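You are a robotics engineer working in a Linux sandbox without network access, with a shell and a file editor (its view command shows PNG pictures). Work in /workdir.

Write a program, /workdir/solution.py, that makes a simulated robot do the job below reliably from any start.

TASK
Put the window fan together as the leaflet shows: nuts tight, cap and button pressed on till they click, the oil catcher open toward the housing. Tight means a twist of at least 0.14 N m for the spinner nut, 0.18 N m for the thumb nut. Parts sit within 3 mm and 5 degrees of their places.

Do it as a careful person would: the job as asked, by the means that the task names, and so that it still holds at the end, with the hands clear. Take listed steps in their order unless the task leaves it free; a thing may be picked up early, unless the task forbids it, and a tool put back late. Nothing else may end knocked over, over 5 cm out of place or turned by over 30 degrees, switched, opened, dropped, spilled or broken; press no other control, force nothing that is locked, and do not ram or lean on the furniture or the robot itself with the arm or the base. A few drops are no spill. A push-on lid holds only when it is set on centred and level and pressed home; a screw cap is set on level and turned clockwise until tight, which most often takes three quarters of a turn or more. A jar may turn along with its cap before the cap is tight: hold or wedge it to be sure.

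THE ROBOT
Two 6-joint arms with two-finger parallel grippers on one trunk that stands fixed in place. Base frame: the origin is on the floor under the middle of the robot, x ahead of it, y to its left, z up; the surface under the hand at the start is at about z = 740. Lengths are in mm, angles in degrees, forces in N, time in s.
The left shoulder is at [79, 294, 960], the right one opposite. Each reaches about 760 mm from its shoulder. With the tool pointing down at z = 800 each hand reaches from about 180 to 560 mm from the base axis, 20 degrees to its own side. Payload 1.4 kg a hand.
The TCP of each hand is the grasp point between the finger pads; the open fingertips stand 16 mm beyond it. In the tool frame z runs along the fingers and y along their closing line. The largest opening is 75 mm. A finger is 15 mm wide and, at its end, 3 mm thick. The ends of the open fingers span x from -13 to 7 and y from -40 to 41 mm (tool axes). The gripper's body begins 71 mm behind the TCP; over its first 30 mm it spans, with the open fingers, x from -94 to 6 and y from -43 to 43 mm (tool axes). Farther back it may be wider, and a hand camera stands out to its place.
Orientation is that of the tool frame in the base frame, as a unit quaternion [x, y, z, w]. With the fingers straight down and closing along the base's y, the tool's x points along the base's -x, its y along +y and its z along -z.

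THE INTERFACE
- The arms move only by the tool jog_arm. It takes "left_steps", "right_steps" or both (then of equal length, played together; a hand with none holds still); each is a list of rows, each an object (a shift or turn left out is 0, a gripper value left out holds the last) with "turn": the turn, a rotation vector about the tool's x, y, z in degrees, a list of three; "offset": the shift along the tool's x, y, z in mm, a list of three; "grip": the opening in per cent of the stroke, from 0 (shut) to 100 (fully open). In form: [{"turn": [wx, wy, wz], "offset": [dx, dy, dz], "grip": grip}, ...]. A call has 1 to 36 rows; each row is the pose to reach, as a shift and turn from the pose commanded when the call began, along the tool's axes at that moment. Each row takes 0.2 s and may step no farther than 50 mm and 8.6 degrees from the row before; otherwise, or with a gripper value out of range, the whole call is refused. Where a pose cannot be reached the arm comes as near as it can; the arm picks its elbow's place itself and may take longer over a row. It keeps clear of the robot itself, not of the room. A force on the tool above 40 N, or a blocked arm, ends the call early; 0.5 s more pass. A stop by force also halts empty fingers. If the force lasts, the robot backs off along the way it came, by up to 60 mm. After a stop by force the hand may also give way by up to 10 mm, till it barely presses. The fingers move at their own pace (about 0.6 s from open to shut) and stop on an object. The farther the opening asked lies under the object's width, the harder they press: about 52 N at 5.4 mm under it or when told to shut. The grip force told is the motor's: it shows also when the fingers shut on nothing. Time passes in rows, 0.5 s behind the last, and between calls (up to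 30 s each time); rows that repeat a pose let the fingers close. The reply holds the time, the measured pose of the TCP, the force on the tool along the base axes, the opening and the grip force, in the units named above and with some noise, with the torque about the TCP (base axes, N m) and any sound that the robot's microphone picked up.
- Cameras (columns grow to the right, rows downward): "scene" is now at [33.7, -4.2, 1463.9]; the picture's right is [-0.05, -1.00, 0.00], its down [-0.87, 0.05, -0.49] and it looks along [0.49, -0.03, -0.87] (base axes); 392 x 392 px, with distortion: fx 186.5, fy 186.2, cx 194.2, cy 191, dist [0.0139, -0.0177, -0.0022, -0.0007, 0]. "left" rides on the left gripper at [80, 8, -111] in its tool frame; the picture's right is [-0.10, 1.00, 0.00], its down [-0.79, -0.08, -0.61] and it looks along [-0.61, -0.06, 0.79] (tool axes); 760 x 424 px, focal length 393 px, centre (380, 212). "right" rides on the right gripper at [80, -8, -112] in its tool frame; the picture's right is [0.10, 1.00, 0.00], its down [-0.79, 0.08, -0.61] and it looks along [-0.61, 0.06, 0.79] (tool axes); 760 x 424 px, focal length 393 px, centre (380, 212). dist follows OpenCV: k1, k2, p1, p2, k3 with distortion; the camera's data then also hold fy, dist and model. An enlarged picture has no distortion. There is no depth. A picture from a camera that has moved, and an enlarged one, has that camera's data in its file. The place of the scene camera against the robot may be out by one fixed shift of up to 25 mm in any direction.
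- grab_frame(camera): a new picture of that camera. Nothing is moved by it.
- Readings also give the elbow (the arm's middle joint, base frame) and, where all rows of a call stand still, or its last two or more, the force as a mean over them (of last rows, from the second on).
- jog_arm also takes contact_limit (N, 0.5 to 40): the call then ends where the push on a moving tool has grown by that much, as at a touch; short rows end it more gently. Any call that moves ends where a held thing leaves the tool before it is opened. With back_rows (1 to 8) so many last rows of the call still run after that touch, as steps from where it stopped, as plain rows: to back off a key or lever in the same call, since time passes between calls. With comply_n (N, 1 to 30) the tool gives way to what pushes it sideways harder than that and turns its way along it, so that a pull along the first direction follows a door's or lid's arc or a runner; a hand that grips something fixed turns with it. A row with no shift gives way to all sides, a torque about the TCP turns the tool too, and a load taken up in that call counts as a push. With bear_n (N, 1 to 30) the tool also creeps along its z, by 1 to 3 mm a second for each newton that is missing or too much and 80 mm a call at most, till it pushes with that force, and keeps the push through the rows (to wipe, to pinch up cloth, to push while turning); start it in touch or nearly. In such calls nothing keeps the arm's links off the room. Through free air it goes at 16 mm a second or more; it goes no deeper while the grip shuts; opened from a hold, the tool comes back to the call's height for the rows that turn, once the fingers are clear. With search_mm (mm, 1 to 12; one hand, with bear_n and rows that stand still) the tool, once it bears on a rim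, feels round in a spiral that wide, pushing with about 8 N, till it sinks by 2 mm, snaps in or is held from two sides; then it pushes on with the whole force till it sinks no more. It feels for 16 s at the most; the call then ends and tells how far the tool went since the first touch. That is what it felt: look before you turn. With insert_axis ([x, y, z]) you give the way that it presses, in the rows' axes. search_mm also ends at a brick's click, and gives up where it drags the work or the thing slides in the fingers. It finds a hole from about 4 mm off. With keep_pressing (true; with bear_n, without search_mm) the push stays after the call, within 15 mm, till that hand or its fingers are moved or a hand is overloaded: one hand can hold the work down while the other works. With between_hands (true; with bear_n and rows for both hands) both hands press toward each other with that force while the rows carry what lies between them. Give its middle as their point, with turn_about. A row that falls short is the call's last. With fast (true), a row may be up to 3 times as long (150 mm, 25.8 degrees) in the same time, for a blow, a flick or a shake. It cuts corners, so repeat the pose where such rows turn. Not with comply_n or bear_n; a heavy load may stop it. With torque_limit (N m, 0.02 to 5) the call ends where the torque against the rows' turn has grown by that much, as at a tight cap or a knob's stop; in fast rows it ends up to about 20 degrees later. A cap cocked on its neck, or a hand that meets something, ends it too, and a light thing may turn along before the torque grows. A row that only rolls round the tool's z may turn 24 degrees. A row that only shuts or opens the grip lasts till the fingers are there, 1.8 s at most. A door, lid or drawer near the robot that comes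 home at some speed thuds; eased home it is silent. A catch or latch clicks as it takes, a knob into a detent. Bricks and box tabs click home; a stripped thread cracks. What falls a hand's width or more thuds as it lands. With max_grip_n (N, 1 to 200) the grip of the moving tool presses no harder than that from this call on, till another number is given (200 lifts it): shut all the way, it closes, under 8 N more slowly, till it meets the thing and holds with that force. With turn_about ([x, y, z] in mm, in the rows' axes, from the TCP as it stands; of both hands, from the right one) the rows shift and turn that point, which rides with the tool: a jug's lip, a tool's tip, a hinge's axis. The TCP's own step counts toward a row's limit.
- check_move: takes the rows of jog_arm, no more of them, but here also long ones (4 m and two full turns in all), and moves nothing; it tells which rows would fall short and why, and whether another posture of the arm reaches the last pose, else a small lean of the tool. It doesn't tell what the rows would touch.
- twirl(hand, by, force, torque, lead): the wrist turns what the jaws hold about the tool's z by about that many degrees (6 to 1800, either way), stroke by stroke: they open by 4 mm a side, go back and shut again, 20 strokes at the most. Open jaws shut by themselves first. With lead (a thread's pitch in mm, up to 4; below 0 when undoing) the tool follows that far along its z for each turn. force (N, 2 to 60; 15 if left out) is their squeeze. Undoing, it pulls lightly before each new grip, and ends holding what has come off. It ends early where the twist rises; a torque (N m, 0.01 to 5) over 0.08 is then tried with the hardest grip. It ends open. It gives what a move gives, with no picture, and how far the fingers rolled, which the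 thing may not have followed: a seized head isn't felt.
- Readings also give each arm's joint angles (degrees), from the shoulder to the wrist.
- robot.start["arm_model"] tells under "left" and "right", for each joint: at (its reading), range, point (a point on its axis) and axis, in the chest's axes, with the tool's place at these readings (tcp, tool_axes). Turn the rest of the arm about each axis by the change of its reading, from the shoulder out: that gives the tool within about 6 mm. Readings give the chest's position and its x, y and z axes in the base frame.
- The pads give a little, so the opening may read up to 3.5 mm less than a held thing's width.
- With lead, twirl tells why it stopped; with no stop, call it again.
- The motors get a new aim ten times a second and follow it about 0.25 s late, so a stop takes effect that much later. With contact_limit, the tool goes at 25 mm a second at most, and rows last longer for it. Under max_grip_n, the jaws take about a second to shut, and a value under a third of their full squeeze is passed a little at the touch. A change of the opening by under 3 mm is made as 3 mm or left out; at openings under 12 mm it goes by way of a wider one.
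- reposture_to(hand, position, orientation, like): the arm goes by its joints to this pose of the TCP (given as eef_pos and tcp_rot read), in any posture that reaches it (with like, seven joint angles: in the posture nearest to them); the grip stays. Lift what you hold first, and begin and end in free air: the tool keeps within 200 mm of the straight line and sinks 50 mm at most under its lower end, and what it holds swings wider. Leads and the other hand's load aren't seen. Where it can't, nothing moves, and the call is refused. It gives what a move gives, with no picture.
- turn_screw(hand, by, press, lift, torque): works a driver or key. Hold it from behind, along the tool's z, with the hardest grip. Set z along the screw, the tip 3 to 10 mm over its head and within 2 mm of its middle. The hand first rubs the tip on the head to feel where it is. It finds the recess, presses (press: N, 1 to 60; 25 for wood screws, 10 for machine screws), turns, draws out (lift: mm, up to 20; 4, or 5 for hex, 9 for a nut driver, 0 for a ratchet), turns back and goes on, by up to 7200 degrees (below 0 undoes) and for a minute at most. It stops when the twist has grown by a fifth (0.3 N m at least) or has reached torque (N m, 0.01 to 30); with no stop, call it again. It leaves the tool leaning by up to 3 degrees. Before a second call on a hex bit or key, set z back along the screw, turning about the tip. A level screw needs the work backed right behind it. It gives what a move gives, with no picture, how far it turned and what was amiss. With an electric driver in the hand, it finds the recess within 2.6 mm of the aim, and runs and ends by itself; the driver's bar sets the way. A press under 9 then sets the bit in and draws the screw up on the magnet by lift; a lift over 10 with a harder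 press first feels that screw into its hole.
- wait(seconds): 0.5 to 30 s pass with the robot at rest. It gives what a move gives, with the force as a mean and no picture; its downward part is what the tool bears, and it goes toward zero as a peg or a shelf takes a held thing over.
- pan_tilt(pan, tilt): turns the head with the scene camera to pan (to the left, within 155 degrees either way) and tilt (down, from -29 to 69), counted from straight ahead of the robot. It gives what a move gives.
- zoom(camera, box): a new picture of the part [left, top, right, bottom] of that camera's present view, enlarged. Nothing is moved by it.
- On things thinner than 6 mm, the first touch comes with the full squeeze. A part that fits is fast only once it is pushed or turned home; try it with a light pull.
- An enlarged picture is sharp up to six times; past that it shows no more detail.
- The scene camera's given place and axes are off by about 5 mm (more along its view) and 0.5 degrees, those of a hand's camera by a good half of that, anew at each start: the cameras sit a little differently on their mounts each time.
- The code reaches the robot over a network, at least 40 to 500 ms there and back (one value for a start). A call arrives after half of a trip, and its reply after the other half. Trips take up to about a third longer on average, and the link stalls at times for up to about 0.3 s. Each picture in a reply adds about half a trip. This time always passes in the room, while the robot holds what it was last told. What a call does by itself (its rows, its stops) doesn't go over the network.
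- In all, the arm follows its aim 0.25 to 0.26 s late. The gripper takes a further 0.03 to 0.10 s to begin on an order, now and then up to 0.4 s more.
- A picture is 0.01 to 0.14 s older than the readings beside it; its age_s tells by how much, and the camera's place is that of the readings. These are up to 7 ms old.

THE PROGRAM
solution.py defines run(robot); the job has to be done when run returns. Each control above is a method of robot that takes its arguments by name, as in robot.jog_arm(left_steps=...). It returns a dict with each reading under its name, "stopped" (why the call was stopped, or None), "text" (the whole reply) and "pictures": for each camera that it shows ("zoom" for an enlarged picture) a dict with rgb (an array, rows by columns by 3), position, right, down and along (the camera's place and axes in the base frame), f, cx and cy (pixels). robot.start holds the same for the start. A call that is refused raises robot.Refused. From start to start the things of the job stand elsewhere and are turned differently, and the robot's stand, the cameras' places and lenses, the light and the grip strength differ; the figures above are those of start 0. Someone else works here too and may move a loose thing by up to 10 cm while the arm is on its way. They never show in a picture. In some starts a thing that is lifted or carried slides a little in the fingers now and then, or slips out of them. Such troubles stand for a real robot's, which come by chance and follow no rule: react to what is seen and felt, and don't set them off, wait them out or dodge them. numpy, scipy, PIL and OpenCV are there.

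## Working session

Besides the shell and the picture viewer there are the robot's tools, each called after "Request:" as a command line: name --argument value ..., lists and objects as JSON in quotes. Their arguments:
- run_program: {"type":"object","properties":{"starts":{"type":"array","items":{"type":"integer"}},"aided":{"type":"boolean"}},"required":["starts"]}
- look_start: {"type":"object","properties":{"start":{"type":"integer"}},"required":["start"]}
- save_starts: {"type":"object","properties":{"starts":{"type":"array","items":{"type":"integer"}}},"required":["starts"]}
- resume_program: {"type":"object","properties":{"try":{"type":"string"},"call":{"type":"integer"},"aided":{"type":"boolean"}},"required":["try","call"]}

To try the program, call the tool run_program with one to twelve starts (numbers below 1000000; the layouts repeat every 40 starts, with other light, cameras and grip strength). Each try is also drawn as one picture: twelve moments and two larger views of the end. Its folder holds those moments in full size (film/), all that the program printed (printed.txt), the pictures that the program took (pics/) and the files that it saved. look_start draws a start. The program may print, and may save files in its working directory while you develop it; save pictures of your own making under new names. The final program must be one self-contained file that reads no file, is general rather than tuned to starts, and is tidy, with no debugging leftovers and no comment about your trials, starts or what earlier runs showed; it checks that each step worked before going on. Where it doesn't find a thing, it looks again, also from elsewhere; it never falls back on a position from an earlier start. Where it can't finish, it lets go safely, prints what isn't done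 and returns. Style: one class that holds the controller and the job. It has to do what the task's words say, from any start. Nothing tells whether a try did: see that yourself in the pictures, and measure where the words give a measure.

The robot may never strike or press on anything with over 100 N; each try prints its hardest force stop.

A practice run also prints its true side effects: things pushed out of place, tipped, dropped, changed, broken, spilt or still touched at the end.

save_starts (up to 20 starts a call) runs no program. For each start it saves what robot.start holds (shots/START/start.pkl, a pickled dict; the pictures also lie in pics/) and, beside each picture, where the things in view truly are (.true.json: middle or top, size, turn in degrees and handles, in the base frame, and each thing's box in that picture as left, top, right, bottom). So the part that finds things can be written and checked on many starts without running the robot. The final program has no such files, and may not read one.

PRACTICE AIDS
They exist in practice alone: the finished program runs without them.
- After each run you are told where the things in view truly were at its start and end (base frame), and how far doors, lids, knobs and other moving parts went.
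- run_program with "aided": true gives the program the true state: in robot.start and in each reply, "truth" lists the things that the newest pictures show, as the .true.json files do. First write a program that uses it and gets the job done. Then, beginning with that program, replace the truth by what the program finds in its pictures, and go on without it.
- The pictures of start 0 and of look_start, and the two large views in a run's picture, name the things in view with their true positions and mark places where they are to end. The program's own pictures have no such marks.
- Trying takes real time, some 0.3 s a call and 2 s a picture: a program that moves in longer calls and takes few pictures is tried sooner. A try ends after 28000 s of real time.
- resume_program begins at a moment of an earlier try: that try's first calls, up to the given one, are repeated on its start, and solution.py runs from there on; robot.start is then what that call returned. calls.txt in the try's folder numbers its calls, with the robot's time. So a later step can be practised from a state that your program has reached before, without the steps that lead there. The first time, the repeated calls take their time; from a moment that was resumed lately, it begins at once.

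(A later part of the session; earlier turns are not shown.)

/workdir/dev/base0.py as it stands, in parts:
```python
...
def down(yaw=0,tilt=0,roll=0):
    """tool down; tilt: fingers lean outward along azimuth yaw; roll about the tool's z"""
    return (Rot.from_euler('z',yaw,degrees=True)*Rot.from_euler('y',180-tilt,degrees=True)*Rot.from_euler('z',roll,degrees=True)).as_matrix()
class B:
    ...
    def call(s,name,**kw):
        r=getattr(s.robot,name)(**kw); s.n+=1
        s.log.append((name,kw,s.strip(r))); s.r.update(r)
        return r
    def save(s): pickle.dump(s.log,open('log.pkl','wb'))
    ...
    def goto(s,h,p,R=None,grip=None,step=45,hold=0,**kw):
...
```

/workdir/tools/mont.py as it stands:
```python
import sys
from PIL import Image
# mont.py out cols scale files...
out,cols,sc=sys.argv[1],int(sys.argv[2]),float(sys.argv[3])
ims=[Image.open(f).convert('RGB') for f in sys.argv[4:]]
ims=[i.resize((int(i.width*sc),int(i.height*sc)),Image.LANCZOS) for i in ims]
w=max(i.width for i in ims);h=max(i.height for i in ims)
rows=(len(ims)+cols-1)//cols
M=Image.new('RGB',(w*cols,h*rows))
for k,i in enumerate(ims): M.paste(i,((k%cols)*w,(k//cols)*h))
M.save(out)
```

View /workdir/tmp/a.png

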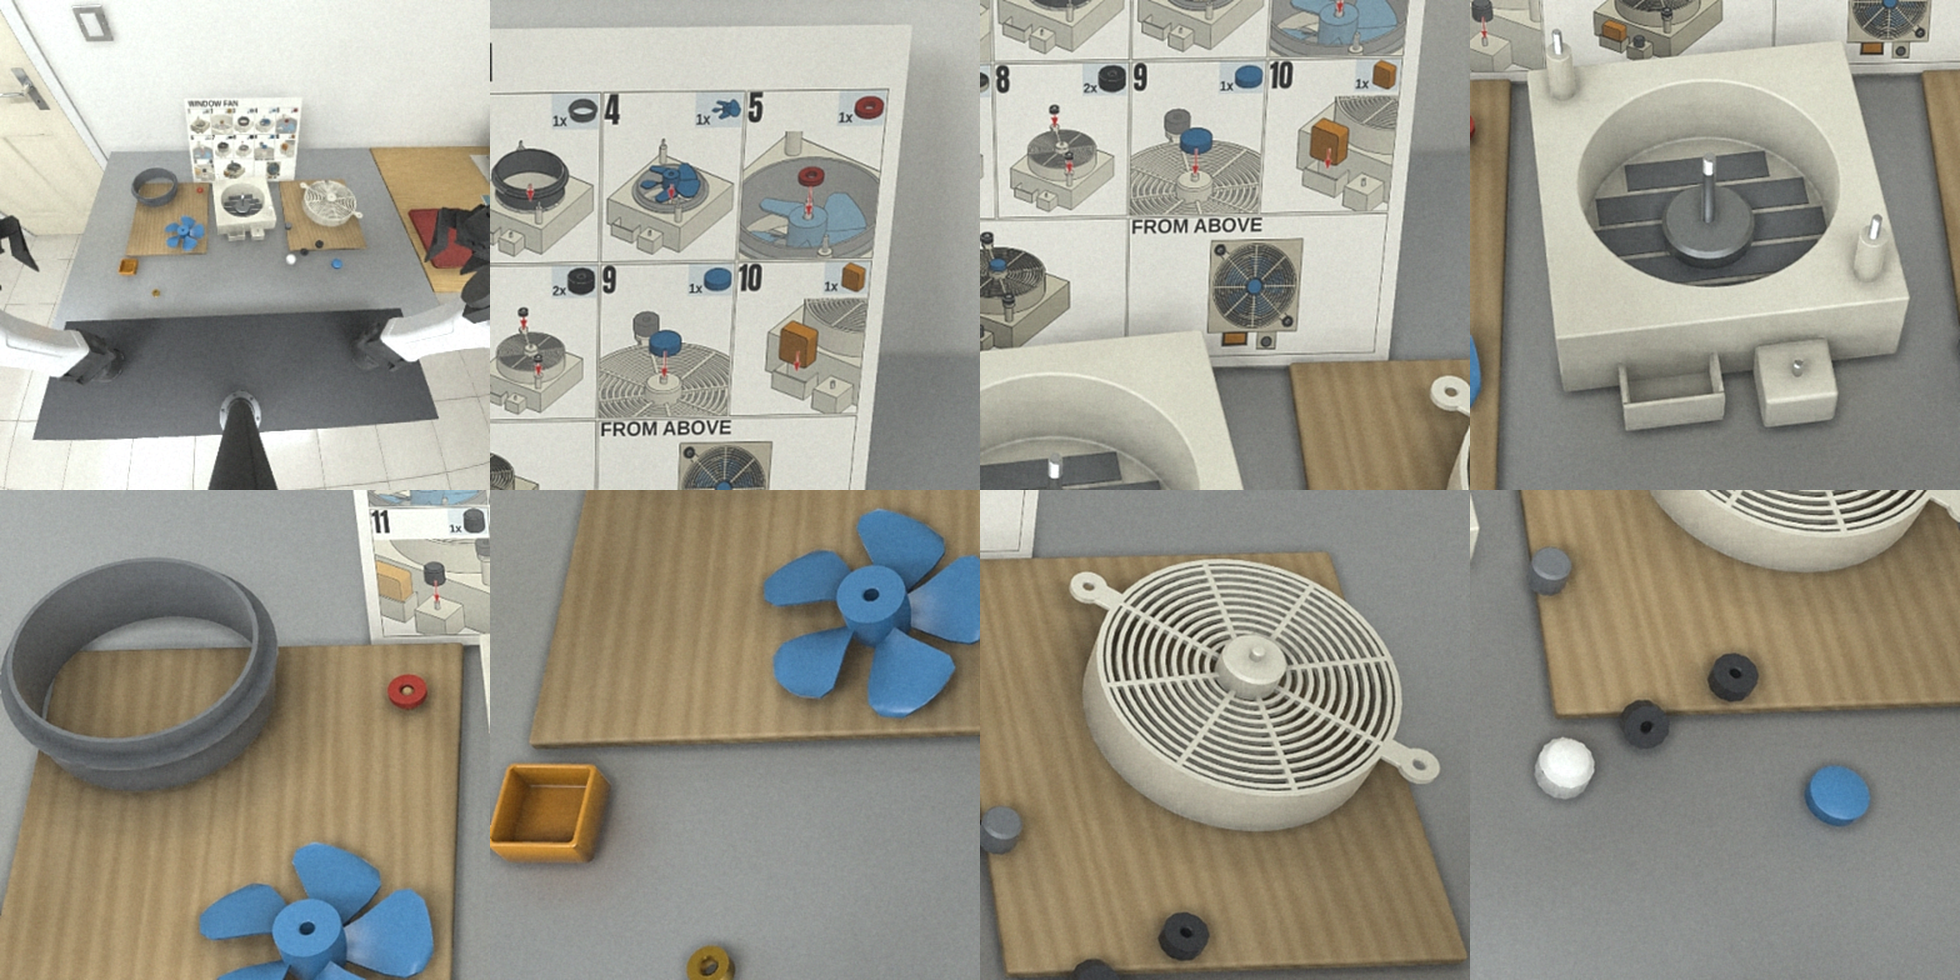

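View /workdir/tmp/b.png

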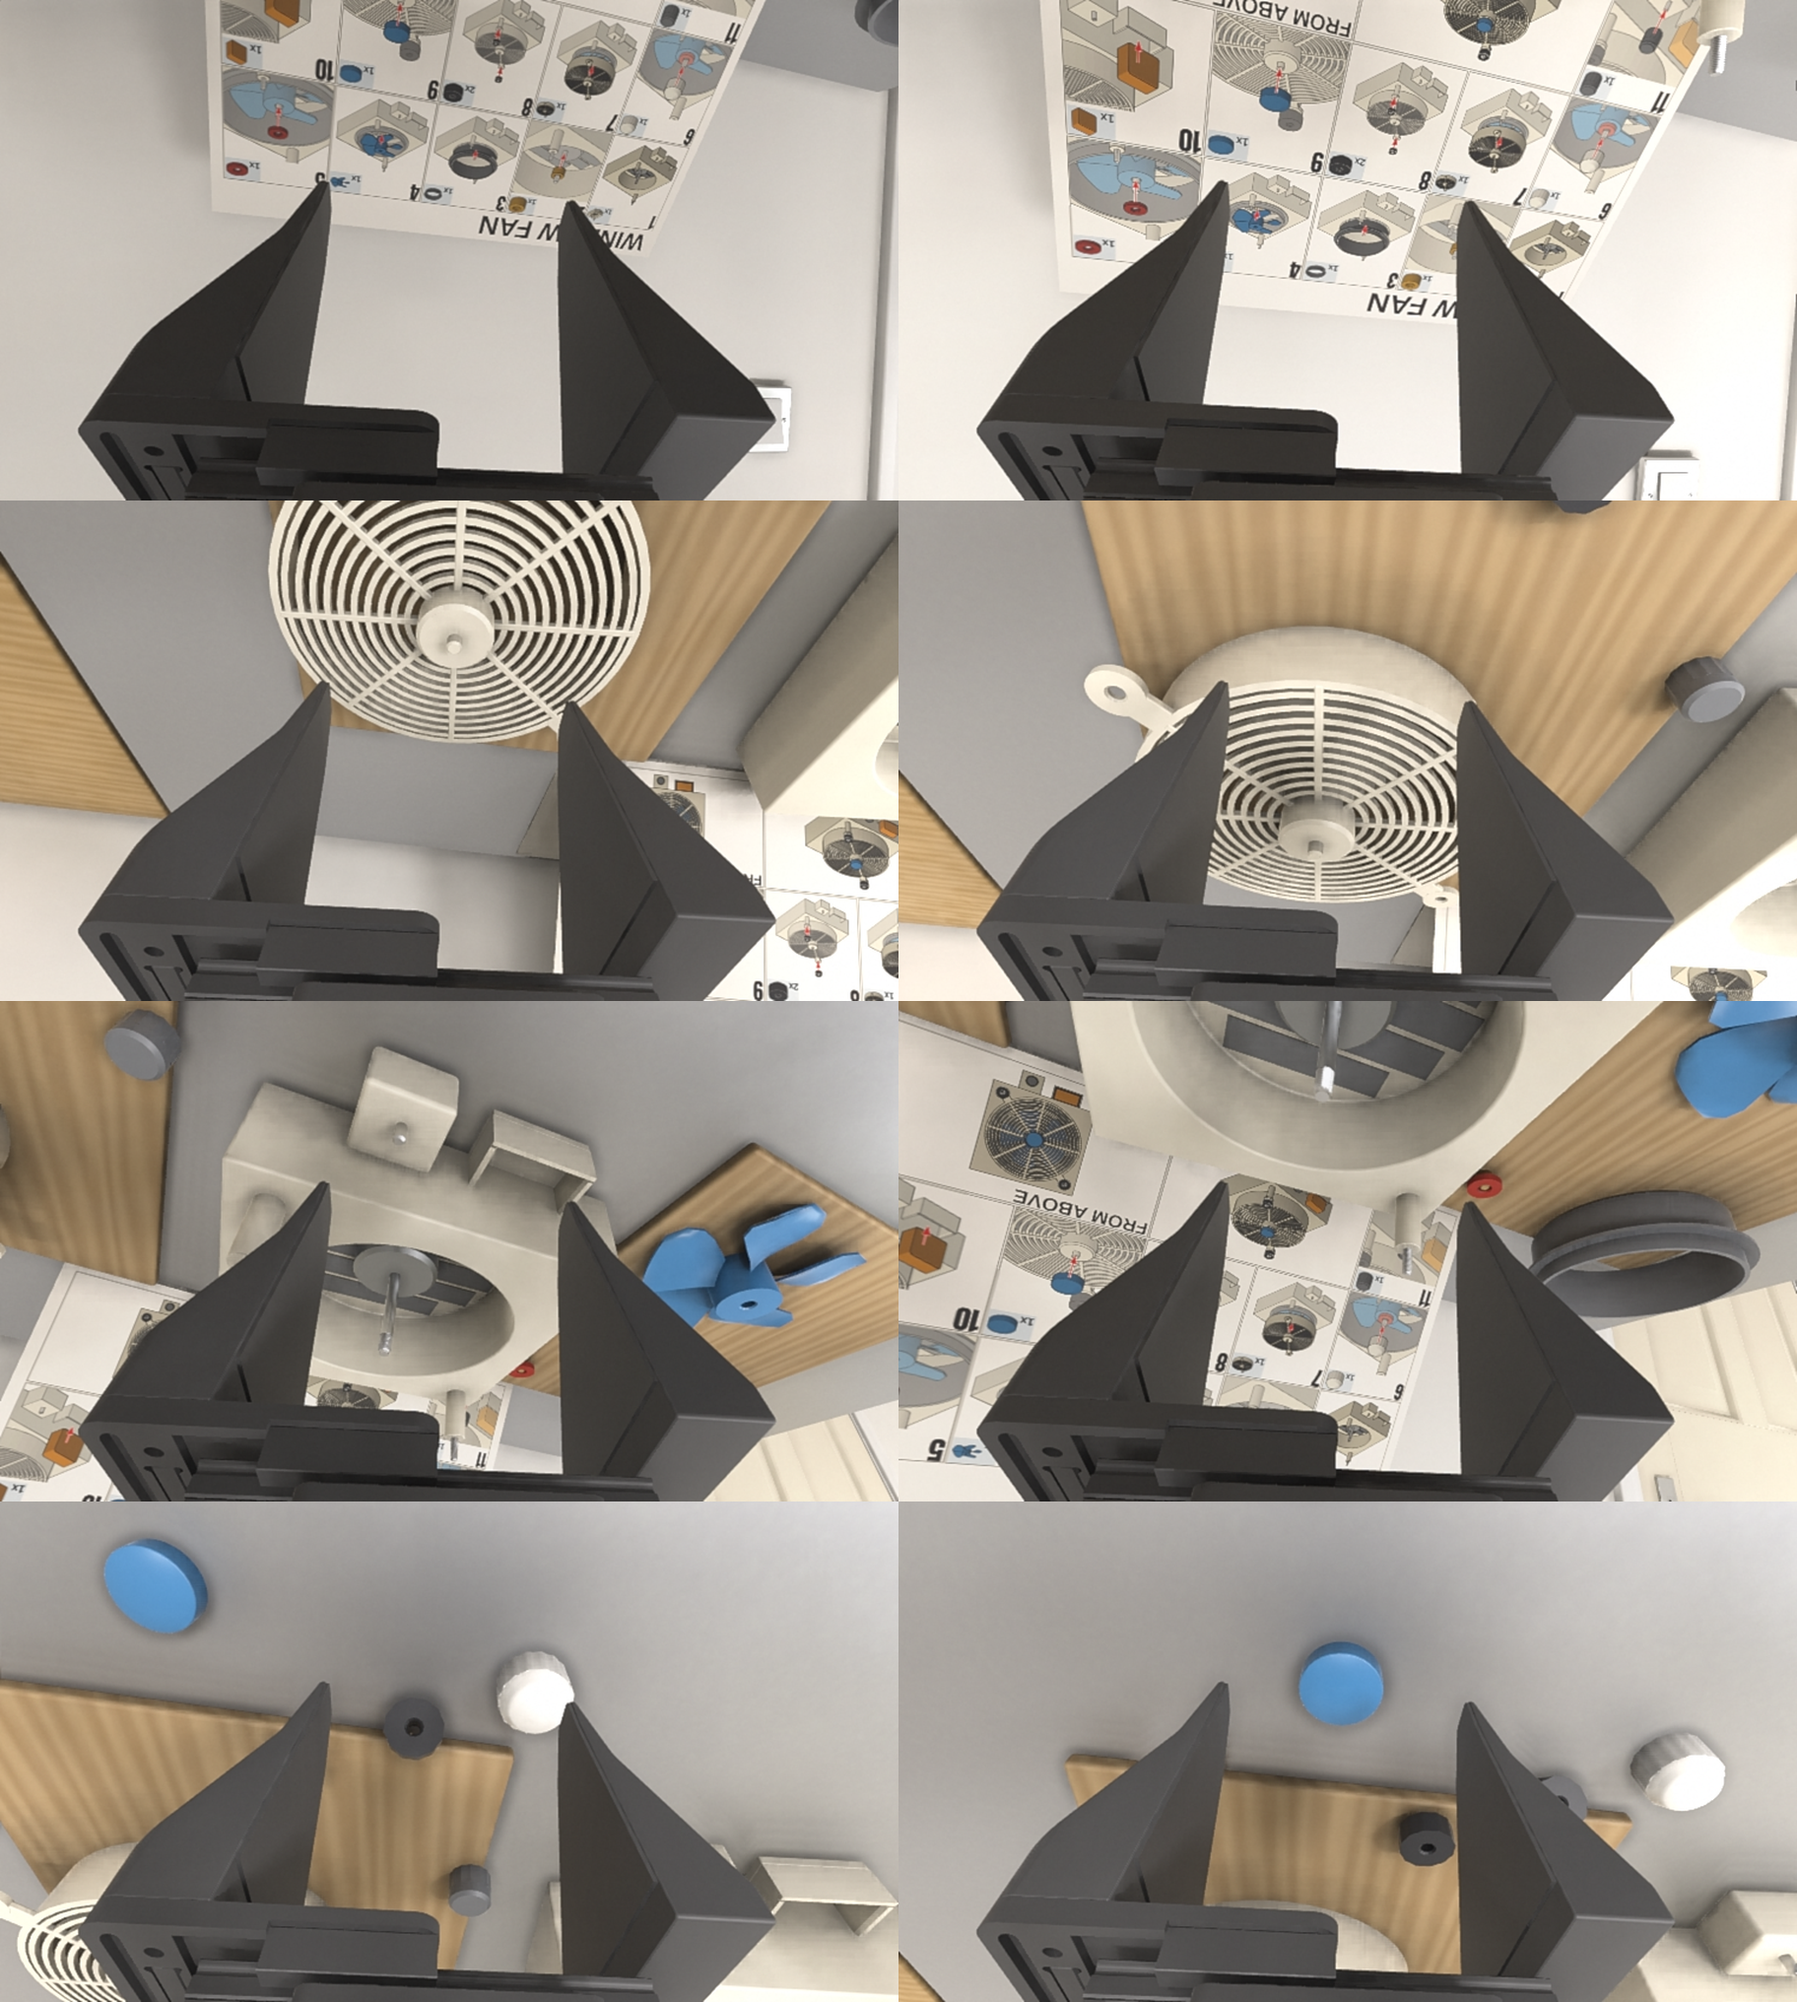

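View /workdir/tmp/c.png

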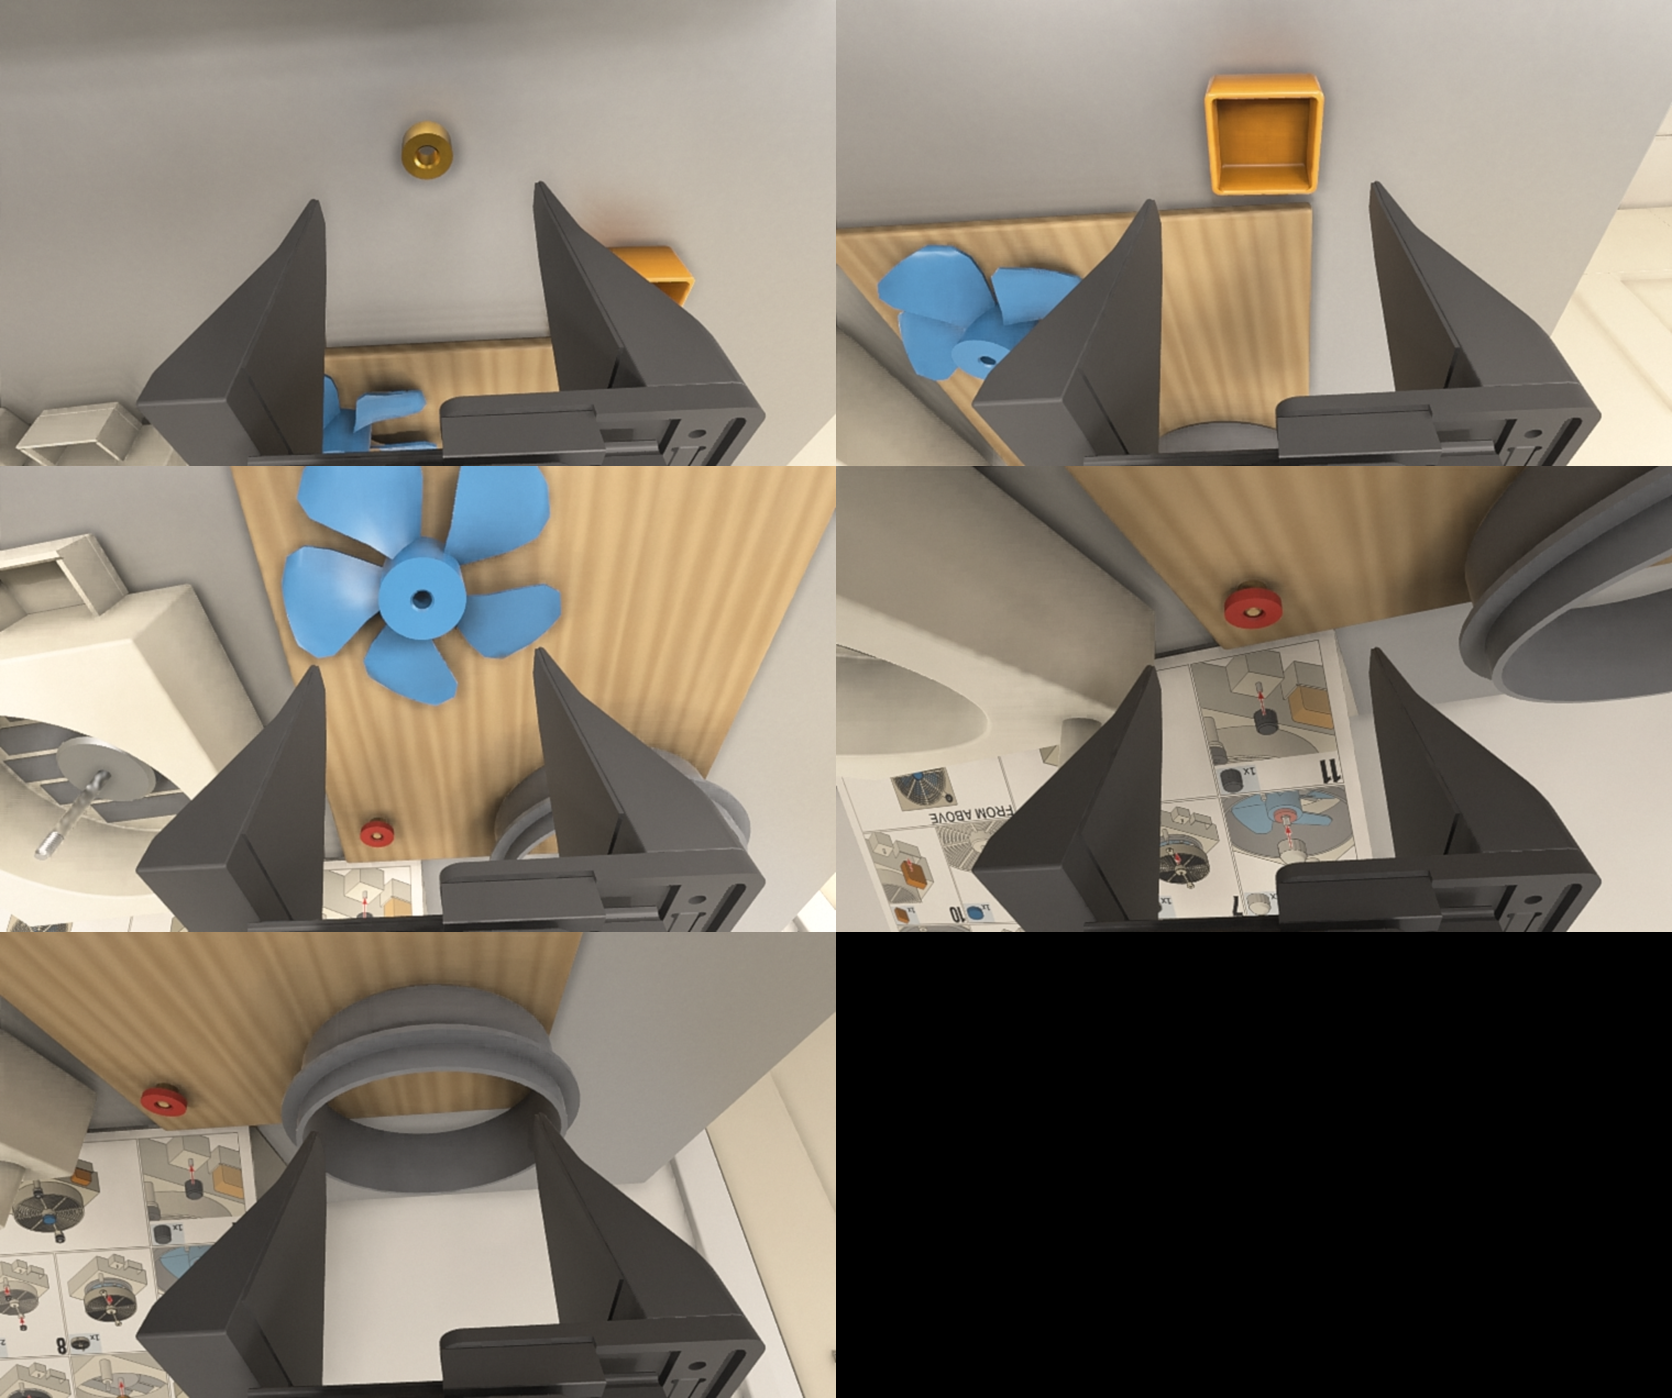

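```bash
cd /workdir; mkdir -p src; cat > src/a_geo.py <<'E'
"""Puts the window fan together as its leaflet shows."""
import itertools

import cv2
import numpy as np
from scipy.spatial import ConvexHull
from scipy.spatial.transform import Rotation

# ---------------------------------------------------------------- poses (4 x 4, mm and degrees)

UP = np.array([0.0, 0.0, 1.0])


def unit(v):
    v = np.asarray(v, float)
    return v / np.maximum(np.linalg.norm(v, axis=-1, keepdims=True), 1e-9)


def pose(position=(0, 0, 0), axes=None):
    T = np.eye(4)
    T[:3, 3] = position
    if axes is not None:
        T[:3, :3] = axes
    return T


def shift(x=0.0, y=0.0, z=0.0):
    return pose((x, y, z))


def turn(x=0.0, y=0.0, z=0.0):
    return pose(axes=cv2.Rodrigues(np.radians(np.array([x, y, z], float)))[0])


def inverse(T):
    return pose(-T[:3, :3].T @ T[:3, 3], T[:3, :3].T)


def carry(T, points):
    return np.asarray(points, float) @ T[:3, :3].T + T[:3, 3]


def from_six(v):
    """The pose of a shift and a rotation vector."""
    return pose(v[:3], turn(*v[3:])[:3, :3])


def to_six(T):
    return np.r_[T[:3, 3], Rotation.from_matrix(T[:3, :3]).as_rotvec(degrees=True)]


def heading(v):
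    return np.degrees(np.arctan2(v[1], v[0]))


def angle(a, b):
    return np.degrees(np.arccos(np.clip(unit(a) @ unit(b), -1, 1)))


def wrap(a, period=360.0):
    return (a + period / 2) % period - period / 2


def swing(a, b):
    """The shortest turn that takes direction a to direction b."""
    axis = np.cross(a, b)
    if np.linalg.norm(axis) < 1e-9:
        axis = np.cross(a, (0.6, 0.8, 0.01))
    return turn(*unit(axis) * angle(a, b))


def about(point, T):
    """The turn T, made about a point."""
    return pose(point) @ T @ pose(-np.asarray(point, float))


def between(A, B, part):
    return A @ from_six(to_six(inverse(A) @ B) * part)


# ---------------------------------------------------------------- the arms' geometry

SIDE = {"left": 1.0, "right": -1.0}
JOINT_LOW = np.array([-140.0, -88.0, 14.0, -88.0, -88.0, -118.0])
JOINT_HIGH = np.array([140.0, 118.0, 175.0, 88.0, 88.0, 118.0])
UPPER_ARM, FOREARM, FOREARM_CRANK, WRIST_LINK = 264.0, 245.0, 60.0, 73.9
TCP_FROM_WRIST = np.array([44.0, 0.0, 166.3])
JOINT_AXES = (2, 1, 1, 1, 0, 2)
LINKS = ((20.0, 0, 0), (0, 0, UPPER_ARM), (-FOREARM_CRANK, 0, FOREARM), (0, 0, WRIST_LINK), (0, 0, 0), TCP_FROM_WRIST)


def arm_base(hand):
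    return np.array([60.0, 300.0 * SIDE[hand], 960.0])


def arm_frames(hand, joints):
    """The frames of the six joints and, last, of the tool."""
    T, frames = pose(arm_base(hand)), []
    for value, axis, link in zip(joints, JOINT_AXES, LINKS):
        T = T @ turn(*np.eye(3)[axis] * value)
        frames.append(T)
        T = T @ pose(link)
    return frames + [T]


def arm_joints(hand, T):
    """The joint angles for tool poses (... x 4 x 4), and the degrees left to the nearest limit."""
    R = T[..., :3, :3]
    wrist = T[..., :3, 3] - R @ TCP_FROM_WRIST - arm_base(hand)
    pan = np.arctan2(wrist[..., 1], wrist[..., 0])
    out = np.cos(pan)[..., None] * R[..., 0, :] + np.sin(pan)[..., None] * R[..., 1, :]
    across = np.cos(pan)[..., None] * R[..., 1, :] - np.sin(pan)[..., None] * R[..., 0, :]
    pitch = np.arctan2(out[..., 2], R[..., 2, 2]) % (2 * np.pi)
    yaw = -np.arcsin(np.clip(across[..., 2], -1, 1))
    roll = np.arctan2(across[..., 0], across[..., 1])
    reach = np.hypot(wrist[..., 0], wrist[..., 1]) - LINKS[0][0] - WRIST_LINK * np.sin(pitch)
    rise = wrist[..., 2] - WRIST_LINK * np.cos(pitch)
    fore = np.hypot(FOREARM, FOREARM_CRANK)
    cosine = (reach ** 2 + rise ** 2 - UPPER_ARM ** 2 - fore ** 2) / (2 * UPPER_ARM * fore)
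    bend = np.arccos(np.clip(cosine, -1, 1))
    shoulder = np.arctan2(reach, rise) - np.arctan2(fore * np.sin(bend), UPPER_ARM + fore * np.cos(bend))
    elbow = bend + np.arctan2(FOREARM_CRANK, FOREARM)
    joints = np.degrees(np.stack([pan, shoulder, elbow, pitch - shoulder - elbow, yaw, roll], -1))
    spare = np.minimum(joints - JOINT_LOW, JOINT_HIGH - joints).min(-1)
    return joints, spare - 100 * np.maximum(cosine - 1, 0)

E
cat > dev/e2.py <<'E'
def run(robot):
    b=B(robot); rng=np.random.default_rng(int(abs(robot.start['left_eef_pos'][0])*10))
    H=[t for t in robot.start['truth'] if 'housing' in t['name']][0]
    yaw=H['yaw']; C=carry(pose(H['centre'])@turn(z=yaw),[0,21,0])
    park={'left':pose([200,470,1000],down(40)),'right':pose([200,-470,1000],down(-40))}
    for h in park: b.goto(h,park[h][:3,3],park[h][:3,:3])
    p=robot.start['pictures']['scene']; d=C-p['position']; u=p['cx']+p['f']*(d@p['right'])/(d@p['along']); v=p['cy']+p['f']*(d@p['down'])/(d@p['along'])+3
    b.call('zoom',camera='scene',box=[u-38,v-38,u+38,v+38])
    b.call('zoom',camera='scene',box=[40,40,350,350])
    for h in ['left','right']:
        n=0; cam=np.array([80,8*SIDE[h],-111.]); al=unit([-.61,-.06*SIDE[h],.79]); dn=unit([-.79,-.08*SIDE[h],-.61]); rt=np.cross(dn,al)
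        while n<36:
            T=pose([rng.uniform(300,640),rng.uniform(-300,300),rng.uniform(900,1080)],down(rng.uniform(-100,100),rng.uniform(-20,45),rng.uniform(-110,110)))
            q,sp=arm_joints(h,T)
            if sp<6: continue
            if carry(T,cam)[2]<930 or carry(T,cam)[0]>700: continue
            d=carry(inverse(T),C)-cam
            u=393*(d@rt)/(d@al); v=393*(d@dn)/(d@al)
            if d@al<0 or abs(u)>120 or not -110<v<-30: continue
            P0=pose(*b.pose(h))
            if min(arm_joints(h,between(P0,T,k/10))[1] for k in range(1,11))<0: continue
            b.goto(h,T[:3,3],T[:3,:3],hold=2); b.call('grab_frame',camera=h); n+=1
        b.call('reposture_to',hand=h,position=park[h][:3,3].tolist(),orientation=Rot.from_matrix(park[h][:3,:3]).as_quat().tolist())
    b.save()
E
cat src/a_geo.py dev/base0.py dev/e2.py > solution.py; python3 - <<'E'
import sys,pickle; sys.path.insert(0,'/workdir')
from solution import *
L=pickle.load(open('runs/003_start0/log.pkl','rb'))
for n,kw,r in L[13:38:4]:
  for h in SIDE:
    if h+'_eef_pos' in r:
        T=pose(r[h+'_eef_pos'],Rot.from_quat(r[h+'_tcp_rot']).as_matrix()); q,sp=arm_joints(h,T)
        print(h,q,r[h+'_joint angles'],np.abs(to_six(inverse(T)@arm_frames(h,q)[-1])).max().round(3))
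print(L[14][2].keys(), L[6][2].keys())
E
```

```text
left [44.2   4.44 95.4  80.35 -0.11 13.93] [-44.2, 4.4, 0.0, 95.4, 80.4, 90.1, -14.0] 0.0
right [19.61 31.82 65.68 33.56  6.35  7.25] [19.7, 31.8, 0.0, 65.7, 33.6, 96.5, 7.3] 0.0
left [44.2   4.48 95.34 80.38 -0.11 13.93] [-44.2, 4.5, 0.0, 95.3, 80.4, 90.1, -14.0] 0.0
right [-7.39 54.1  41.93 72.14 -0.66 -6.75] [-7.4, 54.0, 0.0, 42.1, 72.1, 89.3, -6.8] 0.0
left [44.22  4.54 95.25 80.41 -0.11 13.96] [-44.2, 4.5, 0.0, 95.3, 80.4, 90.1, -14.0] 0.0
right [31.52 37.03 80.3  51.09  1.92 10.94] [31.5, 37.1, 0.0, 80.1, 51.2, 91.9, 10.9] 0.0
left [44.2   4.43 95.32 80.29 -0.16 13.93] [-44.3, 4.5, 0.0, 95.2, 80.4, 90.1, -14.0] 0.0
right [ 12.95  26.7  111.75  43.45   1.09  12.97] [13.0, 26.6, 0.0, 111.8, 43.4, 91.1, 13.0] 0.0
left [-10.4    9.74 137.89  31.55   0.67  -9.83] [10.4, 9.7, 0.0, 137.9, 31.6, 89.3, 9.8] 0.0
right [ -8.5   22.99 120.94  36.33  -0.19  -8.16] [-8.5, 22.9, 0.0, 121.0, 36.3, 89.8, -8.2] 0.0
left [-14.41  50.87  60.87  68.15   0.44 -14.3 ] [14.4, 50.9, 0.0, 60.7, 68.3, 89.6, 14.3] 0.0
right [ -8.53  22.9  120.99  36.39  -0.31  -8.19] [-8.5, 22.9, 0.0, 121.0, 36.3, 89.8, -8.2] 0.0
left [ 0.57 40.29 78.57 31.6   0.23  0.74] [-0.6, 40.3, 0.0, 78.6, 31.6, 89.8, -0.7] 0.0
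right [ -8.53  22.9  120.99  36.39  -0.31  -8.19] [-8.5, 22.9, 0.0, 121.0, 36.3, 89.8, -8.2] 0.0
dict_keys(['stopped', 'text', 'taken', 'truth', 'pictures']) dict_keys(['stopped', 'text', '6.56 times; it has an f, cx and cy of its own', 'truth', 'pictures'])
```

Request:
run_program --starts '[0,1,2]' --aided true

```text
start 0: the program ran to its end; ended at 222 s after 150 calls; force stops 0; side effects: none; picture: runs/004_start0/film.png
truly, at the start (base frame, mm): window fan housing middle [567.0, -35.0, 799.0], turned -84.0 degrees; brass spacer middle [263.0, 256.0, 746.0], turned -143.0 degrees; grease ring middle [681.0, 306.0, 776.0], turned -109.0 degrees; fan wheel middle [477.0, 181.0, 765.0], turned -90.0 degrees; red washer middle [674.0, 135.0, 760.0], turned -90.0 degrees; fan guard middle [589.0, -365.0, 780.0], turned 95.0 degrees; oil catcher middle [353.0, 356.0, 753.0], turned -93.0 degrees; spinner nut middle [364.0, -190.0, 753.0], turned 22.0 degrees; thumb nut middle [390.0, -240.0, 752.0], turned -101.0 degrees; thumb nut middle [414.0, -296.0, 758.0], turned 109.0 degrees; guard cap middle [342.0, -347.0, 746.0], turned 89.0 degrees; speed button middle [493.0, -197.0, 760.0], turned 70.0 degrees; fan wheel board middle [564.0, 240.0, 751.0], turned -90.0 degrees; fan guard board middle [564.0, -330.0, 745.0], turned -90.0 degrees
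truly, at the end (base frame, mm): window fan housing middle [567.0, -35.0, 799.0], turned -84.0 degrees; brass spacer middle [263.0, 256.0, 746.0], turned -143.0 degrees; grease ring middle [681.0, 306.0, 776.0], turned -109.0 degrees; fan wheel middle [477.0, 181.0, 765.0], turned -90.0 degrees; red washer middle [674.0, 135.0, 760.0], turned -90.0 degrees; fan guard middle [589.0, -365.0, 780.0], turned 95.0 degrees; oil catcher middle [353.0, 356.0, 753.0], turned -93.0 degrees; spinner nut middle [364.0, -190.0, 753.0], turned 22.0 degrees; thumb nut middle [390.0, -240.0, 752.0], turned -101.0 degrees; thumb nut middle [414.0, -296.0, 758.0], turned 109.0 degrees; guard cap middle [342.0, -347.0, 746.0], turned 89.0 degrees; speed button middle [493.0, -197.0, 760.0], turned 70.0 degrees
.8, -0.4, -0.1] None ['left_mean force: [0.65, 0.45, 0.21]', 'right_mean force: [1.47, 0.48, 0.97]', "right joints allow a turn about the tool's z of: [40.0, -200.0]"] []
132 right -> [ 478.76   -6.45 1037.78] err [ 1.24 -5.05  6.52] [ 0.21 -1.74 -1.5 ] F [-2.6, -1.5, -2.2] None ['left_mean force: [0.66, 0.58, 0.2]', 'right_mean force: [-3.39, -1.07, -1.74]', "right joints allow a turn about the tool's z of: [40.0, -40.0]"] []
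134 right -> [ 482.09 -274.73 1046.19] err [ 2.31  4.53 -7.49] [-0.21  1.82  0.25] F [3.1, 0.1, 0.2] None ['left_mean force: [0.06, 0.51, 0.07]', 'right_mean force: [2.38, -0.05, 1.15]', "right joints allow a turn about the tool's z of: [230.0, -10.0]"] []
136 right -> [ 389.31 -104.69  997.87] err [ 0.39 -4.01  0.73] [-0.65 -0.25  0.47] F [1.4, 1.0, 0.2] None ['left_mean force: [0.07, 0.59, -0.22]', 'right_mean force: [1.95, 0.26, 0.98]', "right joints allow a turn about the tool's z of: [70.0, -170.0]"] []
138 right -> [ 408.95 -103.21  996.22] err [-4.35  1.51 -1.12] [ 0.88  0.75 -0.39] F [-0.4, -0.4, -0.2] None ['left_mean force: [0.47, 0.01, 0.26]', 'right_mean force: [0.05, -0.13, -0.05]', "right joints allow a turn about the tool's z of: [100.0, -140.0]"] []
140 right -> [429.83  15.06 976.28] err [3.97 1.14 8.12] [ 0.61 -1.9   0.86] F [-1.2, -1.1, -0.8] None ['left_mean force: [0.36, 0.27, 0.24]', 'right_mean force: [-2.04, -2.73, -1.37]', "right joints allow a turn about the tool's z of: [20.0, -70.0]"] []
142 right -> [ 538.44 -272.49  953.13] err [-3.84 -0.01  1.97] [-0.7  -0.05 -0.92] F [-2.0, 1.0, -0.9] None ['left_mean force: [0.35, 0.32, -0.12]', 'right_mean force: [-1.79, 0.48, -0.82]', "right joints allow a turn about the tool's z of: [190.0, -50.0]"] []
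144 right -> [ 325.53  -81.07 1017.82] err [-1.73 -2.63 -0.52] [0.62 0.71 1.04] F [-0.6, -1.6, -0.3] None ['left_mean force: [0.35, 0.35, 0.06]', 'right_mean force: [-1.25, -1.35, -1.5]', "right joints allow a turn about the tool's z of: [140.0, -100.0]"] []
146 right -> [ 309.2     8.42 1005.01] err [ 2.9  -0.52  0.89] [-0.26  0.01 -0.37] F [0.7, 0.0, 0.7] None ['left_mean force: [0.35, 0.52, -0.21]', 'right_mean force: [1.32, 0.85, 0.99]', "right joints allow a turn about the tool's z of: [30.0, -210.0]"] []
148 right -> [ 392.13  -23.6  1033.76] err [-0.63 -1.7  -0.06] [-0.03 -1.18 -0.84] F [-1.9, -1.6, -0.8] None ['left_mean force: [0.25, 0.43, 0.4]', 'right_mean force: [-1.78, -1.43, -1.49]', "right joints allow a turn about the tool's z of: [50.0, -190.0]"] []

start 1: the program ran to its end; ended at 266 s after 150 calls; force stops 0; side effects: none; picture: runs/004_start1/film.png
truly, at the start (base frame, mm): window fan housing middle [544.0, -95.0, 799.0], turned -90.0 degrees; brass spacer middle [313.0, 276.0, 746.0], turned -175.0 degrees; grease ring middle [678.0, 275.0, 776.0], turned -90.0 degrees; fan wheel middle [428.0, 133.0, 765.0], turned -54.0 degrees; red washer middle [680.0, 89.0, 760.0], turned -89.0 degrees; fan guard middle [633.0, -357.0, 780.0], turned -89.0 degrees; oil catcher middle [484.0, 318.0, 775.0], turned -35.0 degrees; spinner nut middle [408.0, -236.0, 759.0], turned 111.0 degrees; thumb nut middle [482.0, -264.0, 758.0], turned -125.0 degrees; thumb nut middle [398.0, -412.0, 753.0], turned -82.0 degrees; guard cap middle [483.0, -409.0, 756.0], turned -155.0 degrees; speed button middle [374.0, -506.0, 750.0], turned 176.0 degrees; fan guard board middle [578.0, -378.0, 745.0], turned -89.0 degrees
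truly, at the end (base frame, mm): window fan housing middle [544.0, -95.0, 799.0], turned -90.0 degrees; brass spacer middle [313.0, 276.0, 746.0], turned -175.0 degrees; grease ring middle [678.0, 275.0, 776.0], turned -90.0 degrees; fan wheel middle [428.0, 133.0, 765.0], turned -54.0 degrees; red washer middle [680.0, 89.0, 760.0], turned -89.0 degrees; fan guard middle [633.0, -357.0, 780.0], turned -89.0 degrees; oil catcher middle [484.0, 318.0, 775.0], turned -35.0 degrees; spinner nut middle [408.0, -236.0, 759.0], turned 111.0 degrees; thumb nut middle [482.0, -264.0, 758.0], turned -125.0 degrees; thumb nut middle [398.0, -412.0, 753.0], turned -82.0 degrees; guard cap middle [483.0, -409.0, 756.0], turned -155.0 degrees; speed button middle [374.0, -506.0, 750.0], turned 176.0 degrees
[2.2, 0.9, 0.6] None ['left_mean force: [0.45, 0.35, -0.13]', 'right_mean force: [1.9, 0.76, 1.06]', "right joints allow a turn about the tool's z of: [210.0, -40.0]"] []
132 right -> [ 444.07 -188.56  972.09] err [-10.57  -1.24  -2.29] [0.32 1.41 0.96] F [-1.2, -1.1, -0.4] None ['left_mean force: [0.28, 0.26, 0.09]', 'right_mean force: [-1.27, -0.55, -1.11]', "right joints allow a turn about the tool's z of: [180.0, -60.0]"] []
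134 right -> [ 351.38 -234.71 1006.67] err [ 8.42  4.51 -0.27] [-0.45 -1.63 -0.28] F [1.8, 0.6, 0.1] None ['left_mean force: [0.23, 0.18, 0.13]', 'right_mean force: [0.87, 0.25, 0.61]', "right joints allow a turn about the tool's z of: [180.0, -70.0]"] []
136 right -> [ 347.12 -195.31 1012.93] err [-2.52 -3.09 -0.03] [-0.34  0.32  0.32] F [0.9, 0.4, 0.5] None ['left_mean force: [0.1, 0.08, -0.07]', 'right_mean force: [1.31, 0.15, 0.34]', "right joints allow a turn about the tool's z of: [70.0, -180.0]"] []
138 right -> [ 471.18 -164.06  960.94] err [-5.78 -0.54  3.56] [ 1.41  0.61 -1.42] F [-2.3, -0.8, -1.0] None ['left_mean force: [0.17, 0.23, -0.21]', 'right_mean force: [-2.71, -1.24, -1.43]', "right joints allow a turn about the tool's z of: [150.0, -90.0]"] []
140 right -> [ 400.99 -138.8  1023.69] err [ 2.61  1.7  -7.19] [-0.64  0.65  0.39] F [1.6, 1.2, 1.0] None ['left_mean force: [0.24, 0.67, 0.43]', 'right_mean force: [1.36, 1.88, 0.73]', "right joints allow a turn about the tool's z of: [160.0, -80.0]"] []
142 right -> [ 433.93 -250.64  918.54] err [ 0.67 -1.66  5.16] [-0.36 -1.56 -0.16] F [-1.8, 0.2, -1.4] None ['left_mean force: [0.15, -0.08, 0.09]', 'right_mean force: [-2.76, 0.11, -0.87]', "right joints allow a turn about the tool's z of: [180.0, -60.0]"] []
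144 right -> [ 497.23 -166.29  956.62] err [3.17 0.29 4.18] [ 1.39 -0.16  0.95] F [-3.2, -1.2, -1.3] None ['left_mean force: [-0.23, 0.18, -0.2]', 'right_mean force: [-3.45, -0.92, -1.52]', "right joints allow a turn about the tool's z of: [100.0, -140.0]"] []
146 right -> [ 507.07 -245.85  933.28] err [-2.37  2.05 -3.28] [-1.41  0.63 -0.82] F [1.9, 0.8, 0.9] None ['left_mean force: [0.15, -0.06, -0.11]', 'right_mean force: [1.63, 0.03, 0.35]', "right joints allow a turn about the tool's z of: [140.0, -100.0]"] []
148 right -> [ 388.16 -111.23  926.77] err [-3.06 -0.17 -0.07] [0.31 1.1  1.  ] F [0.7, -0.2, 0.1] None ['left_mean force: [0.26, 0.13, 0.07]', 'right_mean force: [1.82, 1.25, -0.02]', "right joints allow a turn about the tool's z of: [90.0, -150.0]"] []

start 2: the program ran to its end; ended at 209 s after 150 calls; force stops 0; side effects: none; picture: runs/004_start2/film.png
truly, at the start (base frame, mm): window fan housing middle [550.0, 39.0, 799.0], turned -87.0 degrees; brass spacer middle [518.0, 224.0, 756.0], turned -169.0 degrees; grease ring middle [638.0, 456.0, 776.0], turned -172.0 degrees; fan wheel middle [376.0, 306.0, 762.0], turned 110.0 degrees; red washer middle [674.0, 235.0, 760.0], turned -90.0 degrees; fan guard middle [618.0, -357.0, 780.0], turned 133.0 degrees; oil catcher middle [476.0, 481.0, 775.0], turned -20.0 degrees; spinner nut middle [493.0, -117.0, 763.0], turned -136.0 degrees; thumb nut middle [390.0, -125.0, 752.0], turned -80.0 degrees; thumb nut middle [345.0, -186.0, 748.0], turned -69.0 degrees; guard cap middle [392.0, -243.0, 754.0], turned 69.0 degrees; speed button middle [370.0, -368.0, 750.0], turned 129.0 degrees; red lacquer tray middle [434.0, -685.0, 749.0], turned -90.0 degrees; fan guard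 board middle [564.0, -230.0, 745.0], turned -90.0 degrees; fan wheel board middle [564.0, 340.0, 751.0], turned -90.0 degrees
truly, at the end (base frame, mm): window fan housing middle [550.0, 39.0, 799.0], turned -87.0 degrees; brass spacer middle [518.0, 224.0, 756.0], turned -169.0 degrees; grease ring middle [638.0, 456.0, 776.0], turned -172.0 degrees; fan wheel middle [376.0, 306.0, 762.0], turned 110.0 degrees; red washer middle [674.0, 235.0, 760.0], turned -90.0 degrees; fan guard middle [618.0, -357.0, 780.0], turned 133.0 degrees; oil catcher middle [476.0, 481.0, 775.0], turned -20.0 degrees; spinner nut middle [493.0, -117.0, 763.0], turned -136.0 degrees; thumb nut middle [390.0, -125.0, 752.0], turned -80.0 degrees; thumb nut middle [345.0, -186.0, 748.0], turned -69.0 degrees; guard cap middle [392.0, -243.0, 754.0], turned 69.0 degrees; speed button middle [370.0, -368.0, 750.0], turned 129.0 degrees; red lacquer tray middle [434.0, -685.0, 749.0], turned -90.0 degrees
F [1.9, 0.2, 0.5] None ['left_mean force: [-0.01, 0.41, -0.02]', 'right_mean force: [1.97, -0.01, 0.82]', "right joints allow a turn about the tool's z of: [140.0, -100.0]"] []
132 right -> [ 532.92 -102.76  906.86] err [-2.72 -0.84 10.34] [ 0.31 -0.68 -0.11] F [0.9, -0.1, 0.1] None ['left_mean force: [0.37, 0.26, -0.11]', 'right_mean force: [-2.85, -0.95, -0.71]', "right joints allow a turn about the tool's z of: [150.0, -90.0]"] []
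134 right -> [ 472.13 -102.33  939.73] err [  4.97   5.53 -13.63] [0.47 0.72 0.17] F [2.4, 0.3, 0.4] None ['left_mean force: [0.52, 0.65, 0.16]', 'right_mean force: [2.36, 0.83, 0.06]', "right joints allow a turn about the tool's z of: [190.0, -50.0]"] []
136 right -> [ 327.68 -241.91 1035.32] err [1.22 0.41 8.08] [ 0.16 -1.59  1.61] F [1.0, 0.9, 0.2] None ['left_mean force: [0.32, 0.24, 0.1]', 'right_mean force: [0.43, 0.41, 1.12]', "right joints allow a turn about the tool's z of: [140.0, -110.0]"] []
138 right -> [418.23 137.15 920.52] err [ 1.37 -9.25 -1.62] [-0.34  0.92 -0.85] F [2.4, 2.6, 1.0] None ['left_mean force: [0.28, 0.38, -0.14]', 'right_mean force: [-0.48, -0.59, -0.17]', "right joints allow a turn about the tool's z of: [40.0, -10.0]"] []
140 right -> [ 378.77 -135.3   990.24] err [-0.97  5.1  -6.14] [-0.12  0.18 -0.62] F [0.5, 1.5, 0.3] None ['left_mean force: [0.55, 0.45, 0.26]', 'right_mean force: [0.88, 1.78, 1.0]', "right joints allow a turn about the tool's z of: [150.0, -90.0]"] []
142 right -> [ 410.54 -253.69  975.85] err [-0.34 -1.51  2.15] [-0.16 -0.29  0.08] F [-1.0, 0.3, -1.1] None ['left_mean force: [0.25, 0.11, 0.34]', 'right_mean force: [-2.45, 0.5, -1.29]', "right joints allow a turn about the tool's z of: [220.0, -20.0]"] []
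144 right -> [ 501.74 -140.25 1010.78] err [ 1.76 -0.85  7.32] [ 0.87 -0.81  0.79] F [-1.1, -1.2, -0.6] None ['left_mean force: [0.33, 0.19, -0.08]', 'right_mean force: [-1.53, -0.88, -0.67]', "right joints allow a turn about the tool's z of: [210.0, -30.0]"] []
146 right -> [ 491.99 -224.84 1011.41] err [  3.01   0.44 -12.71] [-1.14  1.13 -0.77] F [2.5, -0.2, 0.5] None ['left_mean force: [0.13, 0.33, -0.12]', 'right_mean force: [3.39, 0.11, 1.2]', "right joints allow a turn about the tool's z of: [220.0, -20.0]"] []
148 right -> [ 352.97 -164.56  920.84] err [-4.47  1.86  5.16] [-0.07  0.01  0.81] F [0.7, -0.5, -0.1] None ['left_mean force: [0.41, 0.23, 0.03]', 'right_mean force: [1.24, 0.15, -0.01]', "right joints allow a turn about the tool's z of: [100.0, -150.0]"] []
```

```bash
cd /workdir; ls runs
```

```text
002_start0
003_start0
004_start0
004_start1
004_start2
```

```bash
cd /workdir; cat > tools/q1.py <<'E'
import sys,json; sys.path.insert(0,'/workdir/src')
from a_geo import *
from scipy.optimize import least_squares
np.set_printoptions(precision=1,suppress=True)
def cam(f):
    j=json.load(open(f)); return pose(j['position'],np.array([j['right'],j['down'],j['along']]).T),j
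Tc,j=cam('runs/003_start0/pics/009_zoom.json'); Tc2,j2=cam('runs/003_start0/pics/025_right.json')
H=pose((567,-35,740))@turn(z=-84)@shift(y=21)
def px(u,v): return np.array([(u-1470)/1.25,v/1.25])
def px2(u,v): return np.array([u/1.197,(v-1014)/1.197])
def proj(T,P,j): q=carry(T,P); return q[...,:2]/q[...,2:]*j['f']+[j['cx'],j['cy']]
def res(x):
    T=inverse(Tc)@H@from_six(x[:6]);h=x[6]
    P=[(-105,105,h),(105,105,h),(105,-105,h),(-105,-105,h),(-105,-105,0),(105,-105,0)]
    U=[px(*a) for a in[(1528,72),(1844,41),(1910,292),(1558,335),(1562,391),(1896,351)]]
    return np.r_[(proj(T,P,j)-U).ravel(),x[3:5]]
r=least_squares(res,[0]*6+[60]);print(r.x,r.fun); T=inverse(Tc)@H@from_six(r.x[:6]);h=r.x[6]
pairs={'pin':((1798,362),(405,1155)),'shaft top':((1708,158),(389,1369)),'motor':((1708,219),(400,1291)),'btn fl bottom':((1762,427),(464,1090)),'btn fr bottom':((1838,418),(381,1058)),'btn bl top':((1755,347),(432,1188)),'btn br top':((1827,338),(353,1161)),'pocket fl bot':((1624,431),(598,1161)),'pocket fr bot':((1724,418),(502,1125)),'pocket fl top':((1624,406),(603,1196)),'pocket fr top':((1725,394),(499,1160)),'far post base':((1563,93),(463,1411)),'far stud':((1556,32),(460,1477)),'near post base':((1868,272),(270,1222))}
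def res2(x):
    T2=inverse(Tc2)@H@from_six(x[:6]); P=x[6:].reshape(-1,3)
    return np.r_[(proj(T2,[(105,-105,0),(105,-105,h)],j2)-[px2(268,1097),px2(224,1178)]).ravel(),(proj(T,P,j)-[px(*a) for a,b in pairs.values()]).ravel(),(proj(T2,P,j2)-[px2(*b) for a,b in pairs.values()]).ravel(),P[[3,4,7,8],2],P[12,2]-119,P[[11,13],2]-h]
r=least_squares(res2,np.zeros(6+3*len(pairs)));print(r.x[:6],np.abs(r.fun).max())
for k,p in zip(pairs,r.x[6:].reshape(-1,3)): print(k,p)
E
python3 tools/q1.py; ls runs/004_start0/pics | head -20 | tr '\n' ' '; python3 tools/mont.py tmp/a.png 3 0.8 $(ls runs/004_start[12]/pics/*_left.png runs/004_start[12]/pics/*_right.png| awk 'NR%13==3')
```

```text
[  0.2  -2.8 -19.9  -1.4   0.6  -0.9  61.9] [ 0.2 -0.3 -1.4 -0.4 -0.1  1.4 -1.7 -0.6  2.2 -0.4  0.8  0.3 -1.4  0.6]
[ 4.1 -1.6 -4.  -2.9  0.9 -2.2] 2.0534534718872806
pin [  34.6 -129.4   38.7]
shaft top [-0.7 -1.4 81.8]
motor [-0.5 -0.7 21.6]
btn fl bottom [  13.3 -147.9   -0.9]
btn fr bottom [  57.3 -148.5    0.5]
btn bl top [  13.3 -106.4   27.3]
btn br top [  56.  -110.8   32.8]
pocket fl bot [ -71.5 -138.8   -0.4]
pocket fr bot [ -11.  -138.8    0.5]
pocket fl top [ -70.5 -137.6   26.9]
pocket fr top [ -10.1 -137.8   28.1]
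far post base [-84.6  82.3  62.9]
far stud [-83.8  79.7 117.7]
near post base [ 84.1 -85.4  62.2]
000_left.json 000_left.png 000_right.json 000_right.png 000_scene.json 000_scene.png 003_zoom.json 003_zoom.png 004_zoom.json 004_zoom.png 007_left.json 007_left.png 009_left.json 009_left.png 012_left.json 012_left.png 014_left.json 014_left.png 017_left.json 017_left.png 
```

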